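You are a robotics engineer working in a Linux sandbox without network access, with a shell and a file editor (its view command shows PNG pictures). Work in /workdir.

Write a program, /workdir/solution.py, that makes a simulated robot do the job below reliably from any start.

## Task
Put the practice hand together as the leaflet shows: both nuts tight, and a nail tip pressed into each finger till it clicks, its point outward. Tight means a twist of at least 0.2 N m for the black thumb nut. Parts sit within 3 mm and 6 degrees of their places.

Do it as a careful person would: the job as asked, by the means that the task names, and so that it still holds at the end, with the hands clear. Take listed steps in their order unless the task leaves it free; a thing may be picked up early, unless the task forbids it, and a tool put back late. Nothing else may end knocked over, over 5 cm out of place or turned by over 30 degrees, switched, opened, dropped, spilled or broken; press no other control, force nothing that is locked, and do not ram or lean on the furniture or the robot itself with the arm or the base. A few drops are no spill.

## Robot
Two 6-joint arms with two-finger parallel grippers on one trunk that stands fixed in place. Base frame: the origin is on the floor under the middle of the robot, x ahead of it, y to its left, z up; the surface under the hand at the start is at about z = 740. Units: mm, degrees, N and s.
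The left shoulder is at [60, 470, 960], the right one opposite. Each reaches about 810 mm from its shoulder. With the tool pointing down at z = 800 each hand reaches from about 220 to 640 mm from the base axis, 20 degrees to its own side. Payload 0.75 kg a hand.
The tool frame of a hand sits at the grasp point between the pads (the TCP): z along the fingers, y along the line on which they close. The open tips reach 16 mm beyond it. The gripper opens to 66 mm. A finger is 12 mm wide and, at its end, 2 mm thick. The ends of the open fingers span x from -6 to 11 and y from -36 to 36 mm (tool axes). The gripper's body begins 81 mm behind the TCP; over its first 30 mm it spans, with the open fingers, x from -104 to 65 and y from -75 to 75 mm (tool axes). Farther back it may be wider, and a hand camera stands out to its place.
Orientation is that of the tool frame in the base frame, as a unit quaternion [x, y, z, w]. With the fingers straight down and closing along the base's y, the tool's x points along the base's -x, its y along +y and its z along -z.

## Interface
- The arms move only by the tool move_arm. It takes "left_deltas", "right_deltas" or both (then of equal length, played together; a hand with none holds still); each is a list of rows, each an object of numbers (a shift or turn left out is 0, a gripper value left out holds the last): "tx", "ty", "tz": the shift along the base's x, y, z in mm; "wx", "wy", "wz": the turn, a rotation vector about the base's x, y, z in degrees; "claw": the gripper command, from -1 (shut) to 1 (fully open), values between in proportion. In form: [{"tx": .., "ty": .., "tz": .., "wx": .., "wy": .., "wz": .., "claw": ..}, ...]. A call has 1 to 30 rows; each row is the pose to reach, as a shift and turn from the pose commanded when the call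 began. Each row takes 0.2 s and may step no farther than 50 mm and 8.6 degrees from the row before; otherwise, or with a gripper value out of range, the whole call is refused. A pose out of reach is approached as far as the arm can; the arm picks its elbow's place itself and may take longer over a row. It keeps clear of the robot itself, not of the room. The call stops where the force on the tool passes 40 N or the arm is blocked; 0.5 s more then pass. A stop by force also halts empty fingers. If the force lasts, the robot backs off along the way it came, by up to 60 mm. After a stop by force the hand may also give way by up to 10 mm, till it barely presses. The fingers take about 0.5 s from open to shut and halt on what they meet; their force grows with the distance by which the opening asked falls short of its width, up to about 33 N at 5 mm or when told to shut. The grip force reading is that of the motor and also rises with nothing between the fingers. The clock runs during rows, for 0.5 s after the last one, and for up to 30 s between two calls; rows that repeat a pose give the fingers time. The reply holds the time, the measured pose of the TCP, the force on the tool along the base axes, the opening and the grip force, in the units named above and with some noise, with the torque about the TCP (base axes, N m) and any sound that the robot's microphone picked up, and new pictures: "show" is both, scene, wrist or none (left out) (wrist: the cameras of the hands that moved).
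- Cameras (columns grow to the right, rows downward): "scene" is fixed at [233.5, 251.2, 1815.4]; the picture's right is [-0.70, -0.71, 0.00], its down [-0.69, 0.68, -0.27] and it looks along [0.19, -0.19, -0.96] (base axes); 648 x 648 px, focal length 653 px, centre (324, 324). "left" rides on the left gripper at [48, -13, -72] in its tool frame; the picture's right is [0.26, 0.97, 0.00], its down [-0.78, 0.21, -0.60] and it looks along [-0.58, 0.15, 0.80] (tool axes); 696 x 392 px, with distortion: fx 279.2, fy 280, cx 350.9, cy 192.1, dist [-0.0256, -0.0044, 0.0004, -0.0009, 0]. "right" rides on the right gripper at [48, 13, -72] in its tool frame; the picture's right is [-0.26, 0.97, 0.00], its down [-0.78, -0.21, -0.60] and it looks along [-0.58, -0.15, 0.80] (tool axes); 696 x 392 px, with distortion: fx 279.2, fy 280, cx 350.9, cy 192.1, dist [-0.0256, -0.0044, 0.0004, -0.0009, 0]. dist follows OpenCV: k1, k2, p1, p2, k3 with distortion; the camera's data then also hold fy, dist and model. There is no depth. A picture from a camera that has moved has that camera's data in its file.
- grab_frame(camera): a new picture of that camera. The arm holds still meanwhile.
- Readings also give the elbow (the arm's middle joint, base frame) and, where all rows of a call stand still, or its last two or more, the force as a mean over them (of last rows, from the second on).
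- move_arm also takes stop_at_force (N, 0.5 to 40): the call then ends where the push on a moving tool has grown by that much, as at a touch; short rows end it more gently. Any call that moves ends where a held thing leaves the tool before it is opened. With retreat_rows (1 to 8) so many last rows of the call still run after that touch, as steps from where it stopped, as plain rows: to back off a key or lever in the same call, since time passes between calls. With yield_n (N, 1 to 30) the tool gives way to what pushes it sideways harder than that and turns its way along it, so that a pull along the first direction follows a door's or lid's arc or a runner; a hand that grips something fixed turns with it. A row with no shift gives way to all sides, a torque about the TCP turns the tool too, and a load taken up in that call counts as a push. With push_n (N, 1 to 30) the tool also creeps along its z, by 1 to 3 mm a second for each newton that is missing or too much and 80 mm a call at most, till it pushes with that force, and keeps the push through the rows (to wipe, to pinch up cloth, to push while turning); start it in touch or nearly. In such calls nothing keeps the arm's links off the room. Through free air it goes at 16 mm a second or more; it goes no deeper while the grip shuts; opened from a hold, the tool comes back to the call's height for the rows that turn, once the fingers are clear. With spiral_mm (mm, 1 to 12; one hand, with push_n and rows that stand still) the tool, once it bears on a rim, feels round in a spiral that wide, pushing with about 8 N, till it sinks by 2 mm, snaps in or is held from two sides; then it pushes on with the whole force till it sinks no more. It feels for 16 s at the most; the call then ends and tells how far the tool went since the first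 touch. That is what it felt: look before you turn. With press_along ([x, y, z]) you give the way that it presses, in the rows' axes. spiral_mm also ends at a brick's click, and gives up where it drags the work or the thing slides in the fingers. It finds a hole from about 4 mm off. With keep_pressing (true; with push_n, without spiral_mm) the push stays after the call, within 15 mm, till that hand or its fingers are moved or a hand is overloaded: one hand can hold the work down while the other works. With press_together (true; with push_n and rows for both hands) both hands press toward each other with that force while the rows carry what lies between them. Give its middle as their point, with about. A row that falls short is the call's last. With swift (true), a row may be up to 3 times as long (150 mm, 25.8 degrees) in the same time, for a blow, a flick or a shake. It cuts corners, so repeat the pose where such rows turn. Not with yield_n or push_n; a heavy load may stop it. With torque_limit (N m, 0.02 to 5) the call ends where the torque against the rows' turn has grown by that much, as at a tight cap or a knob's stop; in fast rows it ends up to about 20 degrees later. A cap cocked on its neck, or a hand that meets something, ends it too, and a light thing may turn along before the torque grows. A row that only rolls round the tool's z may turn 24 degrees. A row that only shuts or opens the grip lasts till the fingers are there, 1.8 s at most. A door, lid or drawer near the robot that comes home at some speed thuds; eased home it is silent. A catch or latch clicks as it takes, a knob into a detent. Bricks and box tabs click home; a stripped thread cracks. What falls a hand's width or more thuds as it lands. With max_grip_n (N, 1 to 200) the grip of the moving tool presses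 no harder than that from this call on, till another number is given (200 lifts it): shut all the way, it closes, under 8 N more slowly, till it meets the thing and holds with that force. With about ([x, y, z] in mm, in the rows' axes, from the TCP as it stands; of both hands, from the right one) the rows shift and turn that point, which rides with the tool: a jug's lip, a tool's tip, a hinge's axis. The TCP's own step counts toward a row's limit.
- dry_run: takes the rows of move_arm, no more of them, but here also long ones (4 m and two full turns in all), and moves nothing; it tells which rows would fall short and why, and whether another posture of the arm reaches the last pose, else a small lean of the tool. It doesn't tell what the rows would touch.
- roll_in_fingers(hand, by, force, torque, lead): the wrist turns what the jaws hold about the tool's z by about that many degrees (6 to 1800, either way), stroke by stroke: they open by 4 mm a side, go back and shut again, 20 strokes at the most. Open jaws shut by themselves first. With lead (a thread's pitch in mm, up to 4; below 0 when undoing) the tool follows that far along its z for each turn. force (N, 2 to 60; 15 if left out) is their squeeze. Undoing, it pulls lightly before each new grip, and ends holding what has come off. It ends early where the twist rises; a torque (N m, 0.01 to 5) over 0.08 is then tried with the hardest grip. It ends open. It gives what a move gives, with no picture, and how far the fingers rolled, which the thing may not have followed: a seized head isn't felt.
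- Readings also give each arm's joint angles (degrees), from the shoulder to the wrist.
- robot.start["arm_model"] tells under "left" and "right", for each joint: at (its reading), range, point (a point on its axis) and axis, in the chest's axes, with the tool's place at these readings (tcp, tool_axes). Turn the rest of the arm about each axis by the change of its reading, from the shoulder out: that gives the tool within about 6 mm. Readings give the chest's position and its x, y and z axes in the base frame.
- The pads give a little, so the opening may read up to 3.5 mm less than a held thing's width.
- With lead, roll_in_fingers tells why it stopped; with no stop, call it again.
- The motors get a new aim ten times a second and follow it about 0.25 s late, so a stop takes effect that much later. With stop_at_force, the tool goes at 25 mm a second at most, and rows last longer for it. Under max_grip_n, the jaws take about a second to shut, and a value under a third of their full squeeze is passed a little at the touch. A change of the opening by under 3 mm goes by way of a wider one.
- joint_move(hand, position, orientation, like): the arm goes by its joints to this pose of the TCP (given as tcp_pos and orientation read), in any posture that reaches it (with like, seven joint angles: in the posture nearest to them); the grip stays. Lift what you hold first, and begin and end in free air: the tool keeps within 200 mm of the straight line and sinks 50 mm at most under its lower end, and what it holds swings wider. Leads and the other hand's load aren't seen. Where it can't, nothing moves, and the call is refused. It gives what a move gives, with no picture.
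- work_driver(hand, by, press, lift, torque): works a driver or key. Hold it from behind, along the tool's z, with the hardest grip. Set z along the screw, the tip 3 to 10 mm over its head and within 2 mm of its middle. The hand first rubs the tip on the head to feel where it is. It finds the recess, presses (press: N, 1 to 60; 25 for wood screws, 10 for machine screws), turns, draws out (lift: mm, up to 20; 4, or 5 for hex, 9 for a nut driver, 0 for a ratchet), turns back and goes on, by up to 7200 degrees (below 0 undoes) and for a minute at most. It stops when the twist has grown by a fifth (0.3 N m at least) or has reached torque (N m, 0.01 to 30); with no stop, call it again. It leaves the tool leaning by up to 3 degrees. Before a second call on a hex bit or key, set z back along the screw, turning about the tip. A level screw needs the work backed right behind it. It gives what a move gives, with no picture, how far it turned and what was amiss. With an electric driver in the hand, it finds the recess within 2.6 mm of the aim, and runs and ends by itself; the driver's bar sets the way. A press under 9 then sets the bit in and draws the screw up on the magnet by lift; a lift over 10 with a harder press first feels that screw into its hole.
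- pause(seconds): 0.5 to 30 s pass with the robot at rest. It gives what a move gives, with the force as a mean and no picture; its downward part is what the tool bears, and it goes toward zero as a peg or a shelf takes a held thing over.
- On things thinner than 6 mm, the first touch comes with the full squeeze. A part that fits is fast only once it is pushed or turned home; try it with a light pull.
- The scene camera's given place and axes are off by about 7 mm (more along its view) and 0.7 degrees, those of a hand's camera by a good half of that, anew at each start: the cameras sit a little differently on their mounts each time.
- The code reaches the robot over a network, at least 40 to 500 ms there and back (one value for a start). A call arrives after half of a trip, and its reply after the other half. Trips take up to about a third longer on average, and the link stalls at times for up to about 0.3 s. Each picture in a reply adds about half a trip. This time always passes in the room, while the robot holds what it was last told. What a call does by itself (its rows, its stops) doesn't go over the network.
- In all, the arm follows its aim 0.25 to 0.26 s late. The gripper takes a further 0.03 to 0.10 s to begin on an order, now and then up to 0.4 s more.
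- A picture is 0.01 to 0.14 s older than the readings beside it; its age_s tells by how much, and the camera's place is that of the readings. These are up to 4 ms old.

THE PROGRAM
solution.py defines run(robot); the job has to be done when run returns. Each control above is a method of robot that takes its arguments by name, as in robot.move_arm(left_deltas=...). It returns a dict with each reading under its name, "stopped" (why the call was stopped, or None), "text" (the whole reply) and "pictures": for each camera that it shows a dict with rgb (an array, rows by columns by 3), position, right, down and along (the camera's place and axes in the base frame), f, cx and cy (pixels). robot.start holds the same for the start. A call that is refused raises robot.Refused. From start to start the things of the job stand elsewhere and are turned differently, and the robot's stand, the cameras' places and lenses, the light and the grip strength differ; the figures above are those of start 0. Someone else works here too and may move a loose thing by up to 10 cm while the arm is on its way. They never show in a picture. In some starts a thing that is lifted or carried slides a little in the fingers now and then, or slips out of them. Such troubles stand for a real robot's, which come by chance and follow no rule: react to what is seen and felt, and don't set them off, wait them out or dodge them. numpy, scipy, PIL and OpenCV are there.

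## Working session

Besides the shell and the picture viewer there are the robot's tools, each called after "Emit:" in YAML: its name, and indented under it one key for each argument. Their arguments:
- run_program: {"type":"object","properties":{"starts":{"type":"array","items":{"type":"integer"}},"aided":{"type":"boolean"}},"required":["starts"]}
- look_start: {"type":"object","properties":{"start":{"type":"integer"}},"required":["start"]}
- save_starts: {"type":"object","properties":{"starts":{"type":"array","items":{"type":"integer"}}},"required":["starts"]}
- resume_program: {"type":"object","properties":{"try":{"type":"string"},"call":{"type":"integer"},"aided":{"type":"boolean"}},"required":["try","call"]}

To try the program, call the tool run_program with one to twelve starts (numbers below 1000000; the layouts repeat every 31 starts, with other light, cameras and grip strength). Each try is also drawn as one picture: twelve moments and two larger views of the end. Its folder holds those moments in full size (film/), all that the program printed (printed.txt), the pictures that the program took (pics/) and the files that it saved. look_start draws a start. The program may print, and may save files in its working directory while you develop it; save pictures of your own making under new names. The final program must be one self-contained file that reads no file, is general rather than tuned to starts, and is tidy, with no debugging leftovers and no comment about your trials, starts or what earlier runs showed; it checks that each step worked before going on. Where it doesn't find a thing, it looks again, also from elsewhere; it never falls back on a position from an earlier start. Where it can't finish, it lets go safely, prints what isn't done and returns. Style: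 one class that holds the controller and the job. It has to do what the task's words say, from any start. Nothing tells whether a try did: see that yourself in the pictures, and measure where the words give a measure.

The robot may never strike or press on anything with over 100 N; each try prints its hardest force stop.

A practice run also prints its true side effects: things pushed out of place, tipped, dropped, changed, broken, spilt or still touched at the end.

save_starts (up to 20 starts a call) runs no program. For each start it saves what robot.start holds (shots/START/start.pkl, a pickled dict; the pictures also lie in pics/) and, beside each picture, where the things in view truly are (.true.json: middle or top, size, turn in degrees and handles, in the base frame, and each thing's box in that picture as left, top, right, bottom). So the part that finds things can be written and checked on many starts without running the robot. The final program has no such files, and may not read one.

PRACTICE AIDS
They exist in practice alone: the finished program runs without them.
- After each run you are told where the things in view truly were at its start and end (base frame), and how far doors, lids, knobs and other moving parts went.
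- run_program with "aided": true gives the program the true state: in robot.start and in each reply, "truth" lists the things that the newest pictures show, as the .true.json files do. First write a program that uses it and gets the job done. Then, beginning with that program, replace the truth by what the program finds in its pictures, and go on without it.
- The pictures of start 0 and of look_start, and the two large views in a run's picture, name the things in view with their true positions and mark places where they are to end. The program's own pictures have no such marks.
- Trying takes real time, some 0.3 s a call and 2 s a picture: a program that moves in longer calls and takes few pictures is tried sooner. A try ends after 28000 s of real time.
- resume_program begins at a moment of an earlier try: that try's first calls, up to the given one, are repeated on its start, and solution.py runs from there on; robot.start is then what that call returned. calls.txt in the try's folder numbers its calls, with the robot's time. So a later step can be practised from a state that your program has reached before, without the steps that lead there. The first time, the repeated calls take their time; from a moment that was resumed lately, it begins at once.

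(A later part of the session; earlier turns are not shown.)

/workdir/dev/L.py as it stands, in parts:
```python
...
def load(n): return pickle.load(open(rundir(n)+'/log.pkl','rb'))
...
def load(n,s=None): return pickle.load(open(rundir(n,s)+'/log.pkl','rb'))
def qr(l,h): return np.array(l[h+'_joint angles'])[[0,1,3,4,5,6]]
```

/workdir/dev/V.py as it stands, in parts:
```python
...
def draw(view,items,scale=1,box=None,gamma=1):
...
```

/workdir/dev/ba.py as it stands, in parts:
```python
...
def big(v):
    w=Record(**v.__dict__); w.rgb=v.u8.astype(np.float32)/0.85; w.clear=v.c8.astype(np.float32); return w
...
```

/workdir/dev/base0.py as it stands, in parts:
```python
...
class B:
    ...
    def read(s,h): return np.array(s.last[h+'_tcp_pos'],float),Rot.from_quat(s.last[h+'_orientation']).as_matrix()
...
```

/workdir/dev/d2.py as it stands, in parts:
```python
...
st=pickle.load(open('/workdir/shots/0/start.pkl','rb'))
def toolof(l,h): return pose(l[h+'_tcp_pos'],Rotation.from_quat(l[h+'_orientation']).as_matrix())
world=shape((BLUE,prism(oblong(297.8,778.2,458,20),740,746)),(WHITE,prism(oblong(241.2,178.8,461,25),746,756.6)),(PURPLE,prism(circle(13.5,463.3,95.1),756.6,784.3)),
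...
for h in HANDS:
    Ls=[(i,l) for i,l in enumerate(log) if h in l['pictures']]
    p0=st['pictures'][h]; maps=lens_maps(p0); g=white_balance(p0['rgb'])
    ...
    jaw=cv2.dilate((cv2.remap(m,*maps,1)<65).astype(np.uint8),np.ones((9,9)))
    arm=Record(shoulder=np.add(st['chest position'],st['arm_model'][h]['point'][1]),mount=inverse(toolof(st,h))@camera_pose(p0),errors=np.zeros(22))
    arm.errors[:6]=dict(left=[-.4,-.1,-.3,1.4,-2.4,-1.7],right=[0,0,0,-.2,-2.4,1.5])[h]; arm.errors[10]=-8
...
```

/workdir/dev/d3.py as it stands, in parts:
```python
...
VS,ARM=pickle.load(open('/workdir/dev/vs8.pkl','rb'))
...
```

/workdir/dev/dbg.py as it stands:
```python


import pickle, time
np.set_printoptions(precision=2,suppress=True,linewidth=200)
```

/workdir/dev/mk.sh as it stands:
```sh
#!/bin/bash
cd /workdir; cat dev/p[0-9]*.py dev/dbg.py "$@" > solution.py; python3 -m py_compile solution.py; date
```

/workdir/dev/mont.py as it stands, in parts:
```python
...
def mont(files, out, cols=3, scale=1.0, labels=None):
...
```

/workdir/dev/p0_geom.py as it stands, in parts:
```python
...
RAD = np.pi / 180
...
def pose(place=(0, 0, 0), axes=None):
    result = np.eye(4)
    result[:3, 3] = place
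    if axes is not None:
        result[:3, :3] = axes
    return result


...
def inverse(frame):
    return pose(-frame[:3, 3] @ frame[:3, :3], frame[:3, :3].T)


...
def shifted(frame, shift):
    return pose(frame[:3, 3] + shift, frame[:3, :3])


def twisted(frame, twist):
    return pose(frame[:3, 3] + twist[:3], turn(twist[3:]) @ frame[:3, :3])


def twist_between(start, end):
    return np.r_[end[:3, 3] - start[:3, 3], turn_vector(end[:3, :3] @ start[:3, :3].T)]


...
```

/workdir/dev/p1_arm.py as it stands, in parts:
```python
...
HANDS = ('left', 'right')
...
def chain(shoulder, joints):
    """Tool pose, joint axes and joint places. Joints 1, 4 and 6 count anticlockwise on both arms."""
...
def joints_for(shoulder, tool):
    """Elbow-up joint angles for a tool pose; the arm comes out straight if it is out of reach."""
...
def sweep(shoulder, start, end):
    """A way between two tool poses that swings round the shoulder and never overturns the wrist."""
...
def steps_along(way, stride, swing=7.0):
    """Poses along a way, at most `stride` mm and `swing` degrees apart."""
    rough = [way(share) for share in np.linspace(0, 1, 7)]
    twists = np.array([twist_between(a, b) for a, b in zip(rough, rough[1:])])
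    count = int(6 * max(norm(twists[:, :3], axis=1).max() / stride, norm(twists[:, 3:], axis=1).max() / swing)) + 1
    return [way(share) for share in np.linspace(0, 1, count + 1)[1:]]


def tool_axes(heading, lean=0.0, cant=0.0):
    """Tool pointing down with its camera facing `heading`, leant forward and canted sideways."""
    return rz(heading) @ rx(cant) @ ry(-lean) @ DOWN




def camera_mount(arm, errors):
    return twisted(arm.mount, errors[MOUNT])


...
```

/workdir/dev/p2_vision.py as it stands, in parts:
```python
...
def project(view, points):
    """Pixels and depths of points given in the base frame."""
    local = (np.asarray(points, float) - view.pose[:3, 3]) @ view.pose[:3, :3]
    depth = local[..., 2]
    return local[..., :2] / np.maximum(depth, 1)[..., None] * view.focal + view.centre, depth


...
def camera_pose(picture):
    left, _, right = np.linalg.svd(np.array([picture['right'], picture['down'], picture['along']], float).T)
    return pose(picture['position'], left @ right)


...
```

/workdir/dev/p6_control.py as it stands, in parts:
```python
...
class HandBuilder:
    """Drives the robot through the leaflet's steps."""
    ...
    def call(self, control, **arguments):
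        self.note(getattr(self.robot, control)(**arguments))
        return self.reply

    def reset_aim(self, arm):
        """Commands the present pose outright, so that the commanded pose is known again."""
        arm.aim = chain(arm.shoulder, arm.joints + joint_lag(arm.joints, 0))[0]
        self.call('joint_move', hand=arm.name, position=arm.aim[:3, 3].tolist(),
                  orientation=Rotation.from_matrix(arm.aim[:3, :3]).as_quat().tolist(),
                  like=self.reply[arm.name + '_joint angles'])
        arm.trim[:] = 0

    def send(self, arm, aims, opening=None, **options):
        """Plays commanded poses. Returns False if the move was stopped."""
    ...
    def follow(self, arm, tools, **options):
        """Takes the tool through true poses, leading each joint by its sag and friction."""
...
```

View /workdir/v/a.png

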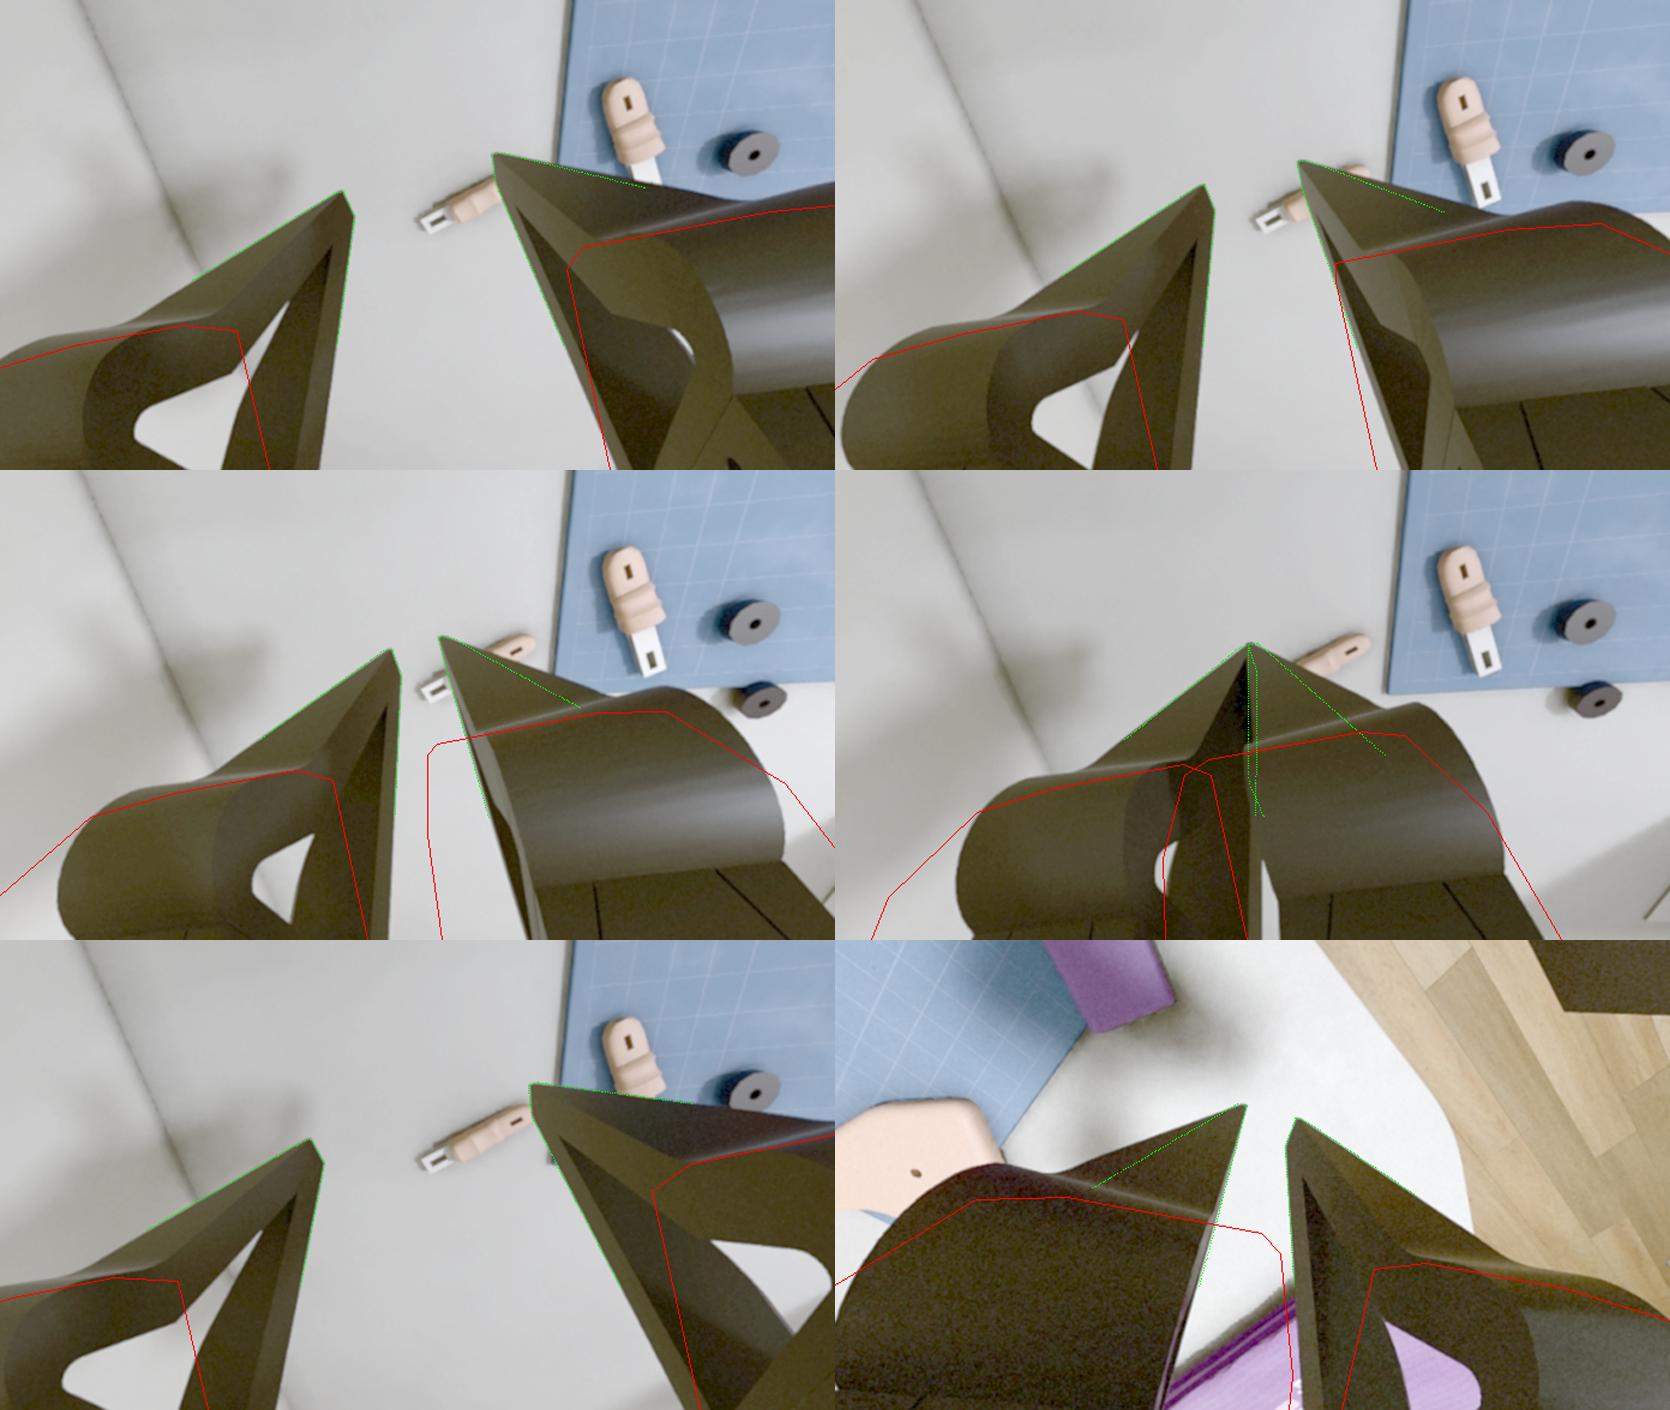

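```bash
cd /workdir; cat > dev/d9.py <<'E'
from d3 import *
from scipy.optimize import least_squares
VS=[v for v in VS if v.tag=='jaw']
def blade(p):
    return np.array([[p.xa,p.y0,p.zt],[p.xb,p.y0,p.zt],[p.xa,p.t,p.zt],[p.xb,p.t,p.zt],[p.xc,p.yi,-55],[p.xc,p.yo,-55],[p.xd,p.yi2,-55],[p.xd,p.yo,-55]])
def lump(p):
    return np.array([[x,y,z] for x,z in [(p.cx+p.r*np.cos(a),p.cz+p.r*np.sin(a)) for a in np.array([80,50,20,-10,-40,-70])*RAD]+[(0,-70)] for y in(p.li-.1*(z+55),p.lo-.3*(z+55))])
P=dict(xa=-2,xb=7.6,y0=0,t=2.3,zt=16,xc=-26,xd=20,yi=6.8,yi2=6.8,yo=25,cx=15,cz=-57,r=13,li=7,lo=24)
sd=[]
for v in VS:
    v.pose=camera_mount(ARM[v.h],ARM[v.h].errors); g=big(v).rgb.max(2)
    m=(g<75).astype(np.uint8); n,lab=cv2.connectedComponents(m); m=np.isin(lab,[k for k in set(lab[385]) if k]).astype(np.uint8); m[386:]=np.maximum(m[386:],m[385])
    cs=np.vstack([c[:,0] for c in cv2.findContours(m,cv2.RETR_EXTERNAL,cv2.CHAIN_APPROX_NONE)[0]]); cs=cs[(cs[:,0]>5)&(cs[:,0]<690)&(cs[:,1]<370)]
    v.cs=cs[::3].astype(float)
names=list(P)
def polys(p,v,x):
    k=HANDS.index(v.h); w=Record(pose=twisted(v.pose,x[len(names)+6*k:len(names)+6*k+6]),focal=v.focal,centre=v.centre)
    return [project(w,(b+[0,v.width/2,0])*[1,s,1])[0] for b in(blade(p),lump(p)) for s in(1,-1)]
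def res(x):
    p=Record(**dict(zip(names,x))); out=[x[len(names):]/np.tile([.3,.5,.5,.05,.05,.5],2)*3,[(p.zt-16)*10]]
    for v in VS:
        d=np.min([(v.cs@e[:,:2].T+e[:,2]).max(1) for e in(ConvexHull(q).equations for q in polys(p,v,x))],0)
        out.append(d+0.6)
    return np.concatenate(out)
x=np.r_[list(P.values()),np.zeros(12)]
for fs in(10,3,1): x=least_squares(res,x,loss='cauchy',f_scale=fs,max_nfev=40).x
p=Record(**dict(zip(names,x.round(2).tolist()))); print(p,x[len(names):],np.percentile(abs(res(x)),[50,75]))
ims=[]
for v in VS[6:]:
    im=draw(big(v),[],1,None,0.45)
    for q in polys(p,v,x): cv2.polylines(im,[cv2.convexHull(q.round().astype(np.int32))],True,(0,0,255))
    ims.append(im)
mont(ims,'/workdir/v/a.png',2,1)
E
python3 dev/d9.py
```

```text
namespace(xa=14.85, xb=4.3, y0=0.14, t=0.11, zt=-6.08, xc=-34.83, xd=8.04, yi=6.24, yi2=23.77, yo=6.08, cx=3.38, cz=-73.82, r=9.54, li=4.54, lo=17.94) [-21.63   1.32 -31.75   0.08  18.57   0.05 -24.14  -0.29 -32.36   0.    18.48  -0.04] [ 1.86 18.37]
```

View /workdir/v/a.png

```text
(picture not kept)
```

```bash
cd /workdir; python3 - <<'E'
s=open('dev/d9.py').read()
s=s.replace("out.append(d+0.6)","d=d+0.6; out.append(np.sign(d)*fs*np.sqrt(np.log1p((d/fs)**2))/max(1,fs))").replace("loss='cauchy',f_scale=fs,","").replace("cs[:,1]<370","cs[:,1]<300").replace("[.3,.5,.5,.05,.05,.5],2)*3","[.3,.5,.5,.05,.05,.5],2)*5").replace("+[(0,-70)]","+[(0,-85)]").replace("p.lo-.3*(z+55)","p.lo-p.ls*(z+55)").replace("li=7,lo=24","li=7,lo=24,ls=.3").replace("yo=25,cx=15,cz=-57,r=13","yo=27,cx=12,cz=-62,r=13")
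open('dev/d9.py','w').write(s)
E
python3 dev/d9.py
```

```text
namespace(xa=-23.63, xb=7.92, y0=0.27, t=1.22, zt=15.99, xc=21.83, xd=22.71, yi=6.99, yi2=7.74, yo=32.44, cx=-172.02, cz=-82.6, r=150.62, li=24.51, lo=69.05, ls=0.47) [ 0.28  0.94  0.21 -0.01  0.01 -0.21 -0.29 -0.1  -0.37 -0.   -0.01  0.11] [1.8  2.42]
```

View /workdir/v/a.png

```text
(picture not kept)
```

```bash
cd /workdir; python3 - <<'E'
s=open('dev/d9.py').read()
s=s.replace("xd=20,yi=6.8,yi2=6.8,yo=27,cx=12,cz=-62,r=13,li=7,lo=24","xd=22.7,yi=6.8,yi2=6.8,yo=32,cx=18.5,cz=-50.5,r=9.5,li=7,lo=25").replace("t=2.3","t=1.3").replace("[(p.zt-16)*10]]","[(p.zt-16)*10,(p.ls-.3)*10],(x[:len(names)]-list(P.values()))/1.0]").replace("for fs in(10,3,1)","for fs in(4,2,1)")
open('dev/d9.py','w').write(s)
E
python3 dev/d9.py
```

```text
namespace(xa=-1.92, xb=7.59, y0=0.17, t=2.32, zt=16.05, xc=-27.15, xd=23.4, yi=7.04, yi2=7.07, yo=30.22, cx=19.16, cz=-52.17, r=10.2, li=8.2, lo=24.19, ls=0.0) [ 0.3   0.87  0.02 -0.01  0.02 -0.25 -0.3  -0.06 -0.23 -0.   -0.02  0.12] [0.86 2.53]
```

View /workdir/v/a.png

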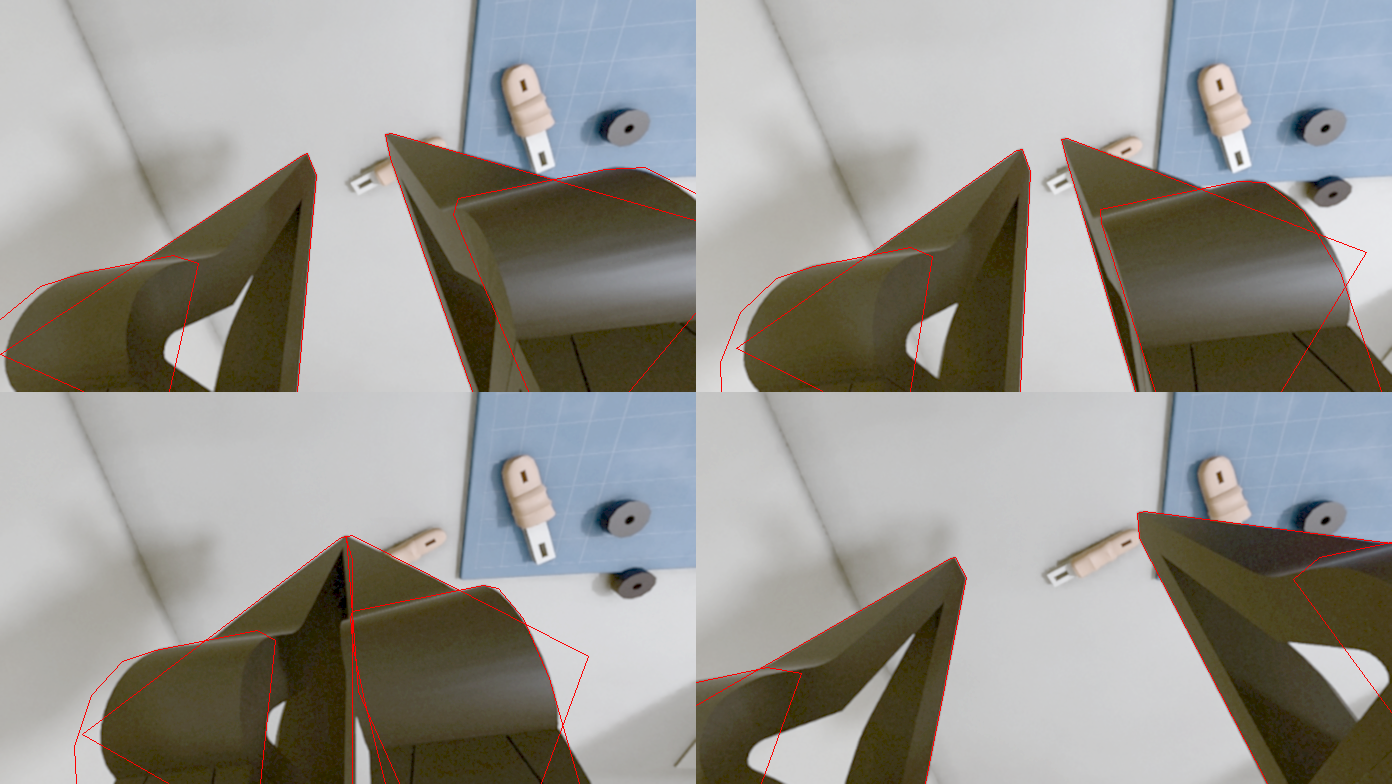

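```bash
cd /workdir
cat > dev/d10.py <<'E'
from V import *
def toolof(l,h): return pose(l[h+'_tcp_pos'],Rotation.from_quat(l[h+'_orientation']).as_matrix())
log=load(7,0)
l=log[5]; print({k:v for k,v in l.items() if k not in('pictures','text','cmd','qcmd')}); print({k:v for k,v in l['pictures']['left'].items() if k!='rgb'}); print(repr(l['pictures']['left']['right'][0]))
print(log[0]['arm_model']['left'])
for h in HANDS:
    sh=np.add(log[0]['chest position'],log[0]['arm_model'][h]['point'][1])
    Ls=[l for l in log if h in l['pictures']]
    Ms=[inverse(toolof(l,h))@camera_pose(l['pictures'][h]) for l in Ls]; tw=np.array([twist_between(Ms[0],M) for M in Ms]); M=twisted(Ms[0],tw.mean(0))
    print(sh,M[:3,3],tw.mean(0),tw.std(0))
    q=np.array([joints_for(sh,camera_pose(l['pictures'][h])@inverse(M)) for l in Ls]); r=np.array([qr(l,h) for l in Ls])*([-1,1,1,-1,1,-1] if h=='left' else 1)
    print((q-r).mean(0),(q-r).std(0))
print(np.array([l['chest position'] for l in log]).std(0))
E
python3 dev/d10.py
```

```text
{'stopped': None, 'time_s': 14.3, 'left_tcp_pos': [532.7, 283.2, 963.4], 'left_orientation': [-0.152, 0.963, -0.155, -0.158], 'left_force': [6.6, -1.5, -0.3], 'left_moment': [0.04, 0.0, -0.02], 'left_gripper_width': 65.9, 'left_grip_force': 0.1, 'left_joint angles': [12.7, 39.6, 0.0, 52.3, 23.5, 98.4, 31.9], 'left_elbow': [290.9, 417.8, 1153.1], 'right_tcp_pos': [448.0, -178.8, 948.1], 'right_orientation': [0.147, 0.948, 0.081, -0.27], 'right_force': [10.7, 5.1, 0.1], 'right_moment': [-0.05, -0.06, -0.09], 'right_gripper_width': 65.9, 'right_grip_force': 0.1, 'right_joint angles': [26.8, 42.0, 0.0, 53.1, 26.3, 104.8, 46.6], 'right_elbow': [279.0, -360.2, 1143.0], "left joints allow a turn about the tool's z of": [200.0, -140.0], "right joints allow a turn about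 the tool's z of": [120.0, -220.0], 'chest position': [-0.1, 0.0, 960.0], 'chest axes': [[1.0, 0.0, 0.0], [0.0, 1.0, 0.0], [0.0, 0.0, 1.0]], 'truth': [{'name': 'hand rest', 'centre': [461.0, 25.0, 784.0], 'size': [180.0, 242.0, 76.0], 'yaw': -90.0, 'tilt': 0, 'foot_top_z': [746.0, 822.0]}, {'name': 'round riser', 'centre': [294.0, 133.0, 749.0], 'size': [28.0, 28.0, 18.0], 'yaw': -126.0, 'tilt': 0, 'foot_top_z': [740.0, 758.0]}, {'name': 'round riser', 'centre': [286.0, -86.0, 749.0], 'size': [28.0, 28.0, 18.0], 'yaw': 83.0, 'tilt': 0, 'foot_top_z': [740.0, 758.0]}, {'name': 'finger bolster', 'centre': [320.0, 371.0, 760.0], 'size': [136.0, 48.0, 28.0], 'yaw': 64.0, 'tilt': 0, 'foot_top_z': [746.0, 774.0]}, {'name': 'palm shell', 'centre': [517.0, 205.0, 755.0], 'size': [92.0, 138.0, 18.0], 'yaw': -90.0, 'tilt': 0, 'foot_top_z': [746.0, 764.0]}, {'name': 'practice thumb', 'centre': [553.0, -327.0, 755.0], 'size': [23.0, 82.0, 18.0], 'yaw': -65.0, 'tilt': 0, 'foot_top_z': [746.0, 764.0]}, {'name': 'medium practice finger', 'centre': [578.0, -139.0, 755.0], 'size': [19.0, 94.0, 18.0], 'yaw': 74.0, 'tilt': 0, 'foot_top_z': [746.0, 764.0]}, {'name': 'long practice finger', 'centre': [333.0, -429.0, 749.0], 'size': [20.0, 106.0, 18.0], 'yaw': 116.0, 'tilt': 0, 'foot_top_z': [740.0, 758.0]}, {'name': 'medium practice finger', 'centre': [498.0, -90.0, 755.0], 'size': [19.0, 94.0, 18.0], 'yaw': 93.0, 'tilt': 0, 'foot_top_z': [746.0, 764.0]}, {'name': 'short practice finger', 'centre': [583.0, -422.0, 749.0], 'size': [17.0, 80.0, 18.0], 'yaw': -153.0, 'tilt': 0, 'foot_top_z': [740.0, 758.0]}, {'name': 'domed hand shell', 'centre': [547.0, 370.0, 753.0], 'size': [92.0, 138.0, 14.0], 'yaw': -133.0, 'tilt': 0, 'foot_top_z': [746.0, 760.0]}, {'name': 'black thumb nut', 'centre': [616.0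, -236.0, 747.0], 'size': [26.0, 26.0, 13.0], 'yaw': 127.0, 'tilt': 8, 'foot_top_z': [739.0, 756.0]}, {'name': 'black thumb nut', 'centre': [561.0, -264.0, 752.0], 'size': [26.0, 26.0, 13.0], 'yaw': 22.0, 'tilt': 0, 'foot_top_z': [746.0, 759.0]}, {'name': 'red nail tip', 'centre': [408.0, -130.0, 757.0], 'size': [14.0, 29.0, 10.0], 'yaw': -90.0, 'tilt': 0, 'foot_top_z': [752.0, 762.0]}, {'name': 'red nail tip', 'centre': [408.0, -180.0, 757.0], 'size': [14.0, 29.0, 10.0], 'yaw': -90.0, 'tilt': 0, 'foot_top_z': [752.0, 762.0]}, {'name': 'red nail tip', 'centre': [408.0, -230.0, 757.0], 'size': [14.0, 29.0, 10.0], 'yaw': -90.0, 'tilt': 0, 'foot_top_z': [752.0, 762.0]}], 'tag': 'rand'}
{'position': array([ 512.3,  283.8, 1049.3]), 'right': array([-0.56,  0.81, -0.15]), 'down': array([0.78, 0.58, 0.21]), 'along': array([ 0.26,  0.  , -0.96]), 'f': 279.2, 'cx': 350.9, 'cy': 192.1, 'fy': 280.0, 'dist': array([-0.03, -0.  ,  0.  , -0.  ,  0.  ]), 'model': 'radial', 'age_s': 0.042}
np.float64(-0.5617)
{'at': [61.74, 24.95, 0.0, 57.03, 0.03, 99.34, 61.42], 'range': [[-175.0, 175.0], [-104.0, 70.0], [0.0, 0.0], [2.0, 178.0], [-175.0, 175.0], [-105.0, 126.0], [-175.0, 175.0]], 'point': [[60.0, 470.0, -48.1], [60.0, 470.0, 0.0], [60.0, 470.0, 0.0], [145.5, 311.0, 246.9], [239.3, 136.6, 274.8], [286.1, 49.4, 288.8], [284.9, 51.4, 184.1]], 'axis': [[0.0, 0.0, -1.0], [0.8808, 0.4735, 0.0], [0.0, 0.0, 0.0], [0.8808, 0.4735, 0.0], [-0.4689, 0.8722, -0.1397], [0.8808, 0.4734, -0.0006], [0.0113, -0.0199, 0.9997]], 'slides': [False, False, False, False, False, False, False], 'tcp': [283.9, 53.3, 89.1], 'tool_axes': [[-0.9999, 0.0048, 0.0106], [0.005, 0.9998, 0.0198], [-0.0105, 0.0199, -0.9997]]}
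[ 59.9 470.  960. ] [ 47.46 -12.81 -72.67] [ 0.02  1.02  0.04 -0.06 -0.02  0.08] [0.58 0.51 0.22 0.05 0.05 0.05]
[-0.02  0.   -0.04 -0.01 -0.02 -0.06] [0.05 0.1  0.15 0.04 0.07 0.07]
[  59.9 -470.   960. ] [ 48.17  12.87 -72.76] [-0.29 -0.15 -0.36  0.02  0.12 -0.04] [0.24 0.18 0.16 0.05 0.05 0.04]
[ 0.01 -0.07  0.07 -0.02 -0.05  0.06] [0.04 0.05 0.07 0.05 0.06 0.05]
[0. 0. 0.]
```

```bash
cd /workdir; cat > dev/d10.py <<'E'
from V import *
def toolof(l,h): return pose(l[h+'_tcp_pos'],Rotation.from_quat(l[h+'_orientation']).as_matrix())
log=load(8,0)
for k in('tcp_pos','orientation','joint angles','elbow','force','moment','gripper_width'): print(k,np.array([l['left_'+k] for l in log[40:]]).std(0)*(114.6 if k=='orientation' else 1))
for s in (0,31,62):
  log=load(7,s)
  for h in HANDS:
    Ls=[l for l in log if h in l['pictures']]
    A=np.vstack([np.c_[toolof(l,h)[:3,:3],np.eye(3)] for l in Ls]); b=np.concatenate([l['pictures'][h]['position']-l[h+'_tcp_pos'] for l in Ls])
    x=np.linalg.lstsq(A,b,rcond=None)[0]; print(s,h,x,(A@x-b).reshape(-1,3).std(0),end=' ')
    sh=np.add(log[0]['chest position'],log[0]['arm_model'][h]['point'][1])
    d=np.array([twist_between(chain(sh,qr(l,h)*([-1,1,1,-1,1,-1] if h=='left' else 1))[0],toolof(l,h)) for l in Ls]); print(d.mean(0),d.std(0))
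E
python3 dev/d10.py
```

```text
tcp_pos [0.23 0.1  0.18]
orientation [0.05 0.   0.   0.05]
joint angles [0.04 0.08 0.   0.02 0.   0.   0.07]
elbow [0.73 0.05 0.  ]
force [0.62 0.58 0.43]
moment [0.02 0.02 0.03]
gripper_width 0.0
0 left [ 48.31 -12.78 -72.25   0.56  -0.98   0.44] [0.2  0.17 0.16] [-0.12  0.1   0.18 -0.04 -0.02  0.04] [0.27 0.26 0.29 0.06 0.08 0.06]
0 right [ 48.3   12.81 -72.38  -0.     0.23   0.39] [0.16 0.15 0.16] [-0.11 -0.16  0.19  0.03 -0.03 -0.04] [0.26 0.28 0.34 0.06 0.07 0.06]
31 left [ 48.31 -12.77 -72.4    0.98   0.51   0.32] [0.19 0.16 0.17] [-0.26  0.1   0.33 -0.03 -0.02  0.04] [0.26 0.28 0.33 0.06 0.07 0.06]
31 right [ 48.3   12.82 -72.5   -0.23  -0.01   0.26] [0.17 0.19 0.15] [-0.21 -0.13  0.43  0.04 -0.01 -0.04] [0.29 0.24 0.29 0.06 0.06 0.06]
62 left [ 48.34 -12.77 -72.33   0.16  -0.99   0.33] [0.17 0.18 0.18] [-0.09  0.14  0.18 -0.03 -0.02  0.07] [0.28 0.31 0.35 0.06 0.08 0.06]
62 right [ 48.32  12.8  -72.41   0.05   0.21   0.3 ] [0.16 0.16 0.16] [-0.16 -0.19  0.12  0.03  0.   -0.05] [0.24 0.29 0.27 0.06 0.06 0.06]
```

```bash
cd /workdir; sed -n 25,52p dev/e3.py; cat > dev/d10.py <<'E'
from V import *
for s in (0,62):
  log=load(7,s)
  for h in HANDS:
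    sh=np.add(log[0]['chest position'],log[0]['arm_model'][h]['point'][1]); sg=([-1,1,1,-1,1,-1] if h=='left' else 1)
    for j in range(6):
        Ls=[l for l in log if l['tag'].startswith(f'j{j}')]
        q=np.array([qr(l,h)*sg for l in Ls])[:,j]; c=np.array([joints_for(sh,pose(*l['cmd'][h])) for l in Ls])[:,j]
        if s==0 and h=='left' and j in(0,1,3): print('cmd',c-c[0])
        print(s,h[0],j+1,q-c[0])
E
python3 dev/d10.py
```

```text
    b=B(robot); b.q={}
    for h in('left','right'):
        p=np.array([300,-SIDE[h]*470,1000.]); R=tool(0,0)
        r=robot.joint_move(hand=h,position=list(p),orientation=list(Rot.from_matrix(R).as_quat()))
        b.cmd[h]=(p,R); b.rec(r,'jm'); b.q[h]=ik(h,p,R)
    goq(b,{h:ik(h,np.array([260,-SIDE[h]*460,1020.]),tool(0,0)) for h in SIDE},show='scene',tag='scene')
    rng=np.random.default_rng(1)
    def sample(h):
        while True:
            P=np.array([rng.uniform(380,540),rng.uniform(-60,330)*-SIDE[h],750])
            R=tool(rng.uniform(-180,180),rng.uniform(-35,25),rng.uniform(-25,25))
            d=R@np.array([-0.33,0.08*-SIDE[h],0.94])
            p=P-d*rng.uniform(200,330)-R@CAMP[h]
            q=ik(h,p,R)
            if q is None or p[2]<885 or p[0]>570 or -SIDE[h]*p[1]<150 or abs(p[1])>400 or q[2]<30 or abs(q[3])>70 or abs(q[5])>165 or q[4]>118 or q[4]<20 or q[1]>66: continue
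            return q
    for i in range(36):
        goq(b,{h:sample(h) for h in SIDE},show='wrist',tag='rand')
    print('wall',time.time()-t0,b.last['time_s'])
    Q={'left':ik('left',[430,150,900],tool(-60,0)),'right':ik('right',[420,-130,900],tool(70,0))}
    goq(b,Q,show='wrist',tag='s0')
    for j in range(6):
        for d in (2,1.5,1,0.5,0,-0.5,-1,-2,-1.5,-1,-.5,0):
            goq(b,{h:Q[h]+np.eye(6)[j]*d for h in SIDE},hold=0,show='wrist',tag=f'j{j} {d}')
    for k in range(3):
        b.rec(robot.pause(seconds=2),'pause')
    print('wall',time.time()-t0,b.last['time_s'])
    b.save()
cmd [0.  0.5 1.  1.5 2.  2.5 3.  4.  3.5 3.  2.5 2. ]
0 l 1 [0.25 0.25 0.85 1.35 1.85 2.35 2.95 3.75 3.75 3.25 2.75 2.25]
cmd [ 0.  -0.5 -1.  -1.5 -2.  -2.5 -3.  -4.  -3.5 -3.  -2.5 -2. ]
0 l 2 [ 0.46  0.56  0.56  0.26 -0.04 -0.64 -1.04 -1.94 -2.04 -2.04 -2.04 -1.74]
0 l 3 [ 0.03  0.13 -0.27 -0.57 -1.27 -1.67 -2.07 -3.17 -3.07 -2.57 -1.77 -1.47]
cmd [0.  0.5 1.  1.5 2.  2.5 3.  4.  3.5 3.  2.5 2. ]
0 l 4 [0.1 0.4 0.8 1.3 1.7 2.3 2.8 3.8 3.4 2.9 2.5 2.4]
0 l 5 [-0.39 -0.59 -1.29 -1.19 -1.69 -2.09 -2.79 -3.99 -3.79 -3.39 -2.49 -2.19]
0 l 6 [0.45 0.45 0.65 1.45 1.75 2.05 2.85 3.65 3.65 3.55 2.75 2.55]
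0 r 1 [-0.26 -0.26 -0.76 -1.16 -1.66 -2.26 -2.66 -3.76 -3.76 -3.46 -2.86 -2.36]
0 r 2 [ 0.47  0.47  0.47  0.47  0.07 -0.33 -0.83 -1.63 -1.83 -1.83 -1.83 -1.43]
0 r 3 [-0.24 -0.14 -0.44 -1.04 -1.54 -1.74 -2.44 -3.24 -3.24 -2.94 -2.74 -2.04]
0 r 4 [-0.1 -0.4 -0.8 -1.2 -1.7 -2.2 -2.6 -3.7 -3.7 -3.3 -2.9 -2.1]
0 r 5 [ 0.06  0.06 -0.44 -1.04 -1.44 -2.04 -2.54 -3.74 -3.44 -3.34 -2.54 -2.04]
0 r 6 [-0.36 -0.26 -0.36 -0.96 -1.46 -2.06 -2.66 -3.66 -3.76 -3.46 -2.66 -2.36]
62 l 1 [0.05 0.15 0.75 1.25 1.75 2.15 2.65 3.75 3.65 3.05 2.55 2.15]
62 l 2 [ 0.56  0.56  0.56  0.46 -0.14 -0.54 -1.14 -1.84 -2.04 -2.04 -2.04 -1.74]
62 l 3 [ 0.33  0.23  0.03 -0.47 -0.87 -1.47 -2.27 -3.17 -3.17 -2.97 -2.27 -1.97]
62 l 4 [0.2 0.6 0.8 1.4 1.9 2.4 2.8 3.8 3.5 3.  2.6 2.1]
62 l 5 [-0.39 -0.29 -0.89 -1.69 -1.69 -2.09 -2.49 -3.89 -3.79 -2.69 -2.29 -1.89]
62 l 6 [0.45 0.45 0.65 0.95 1.85 2.15 2.55 3.55 3.55 3.35 3.05 2.25]
62 r 1 [-0.36 -0.36 -0.66 -1.16 -1.66 -2.16 -2.76 -3.56 -3.66 -3.36 -2.76 -2.36]
62 r 2 [ 0.57  0.67  0.67  0.57  0.27 -0.53 -1.03 -1.83 -1.83 -1.83 -1.83 -1.33]
62 r 3 [-0.34 -0.24 -0.54 -0.84 -1.24 -1.94 -2.54 -3.14 -3.24 -3.04 -2.64 -2.24]
62 r 4 [-0.5 -0.4 -0.8 -1.3 -1.8 -2.2 -2.8 -3.7 -3.8 -3.3 -2.9 -2.3]
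62 r 5 [-0.14 -0.04 -0.44 -1.34 -1.54 -2.04 -2.64 -3.64 -3.14 -2.84 -2.54 -2.34]
62 r 6 [-0.56 -0.46 -0.66 -1.36 -1.66 -2.36 -2.56 -3.76 -3.76 -3.76 -3.06 -2.46]
```

```bash
cd /workdir; cat > dev/e5.py <<'E'
def run(robot):
    b=HandBuilder(robot); log=[]
    L,R=b.arms
    for a in b.arms: b.reset_aim(a)
    def go(a,T,**kw): return b.follow(a,steps_along(sweep(a.shoulder,a.tool,T),35)+[T],**kw)
    go(L,pose([330,500,900],tool_axes(30,-10))); T0=pose([420,-100,870],tool_axes(20,10))
    a=R; sh=a.shoulder
    def test(name,step,n=14):
        go(a,shifted(T0,[0,0,10])); go(a,T0); rec=[]
        for k in range(n):
            step(); rec.append(np.r_[twist_between(a.aim,a.read)[:3],np.array(b.reply['right_joint angles'])[[0,1,3,4,5,6]]-joints_for(sh,a.aim)])
        rec=np.array(rec); log.append((name,rec)); print(name,rec[4:].std(0),round(b.reply['time_s']))
    def jq(d): return chain(sh,joints_for(sh,a.aim)+d)[0]
    e5=np.eye(6)[4]*0.3
    def jm(T):
        a.aim=T; b.call('joint_move',hand=a.name,position=T[:3,3].tolist(),orientation=Rotation.from_matrix(T[:3,:3]).as_quat().tolist(),like=b.reply['right_joint angles'])
    test('hold',lambda:b.send(a,[a.aim]))
    test('pause',lambda:b.call('pause',seconds=0.5))
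    for nm,f in (('j5',lambda s=1:jq(e5*s)),('z',lambda s=1:shifted(a.aim,[0,0,-s]))):
        test(nm+' 1row',lambda:b.send(a,[f()]))
        test(nm+' ramp',lambda:b.send(a,[f(.25),f(.5),f(.75),f()]))
        test(nm+' hold',lambda:b.send(a,[f()]*4))
        test(nm+' saf',lambda:b.send(a,[f()],stop_at_force=30))
        test(nm+' jm',lambda:jm(f()))
    test('tiny',lambda:b.send(a,[shifted(a.aim,[0,0,-.05])]))
    test('j5 big',lambda:b.send(a,[jq(-e5*5)]))
    pickle.dump(log,open('log.pkl','wb'))
E
dev/mk.sh dev/e5.py
```

```text
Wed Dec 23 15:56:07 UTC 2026
```

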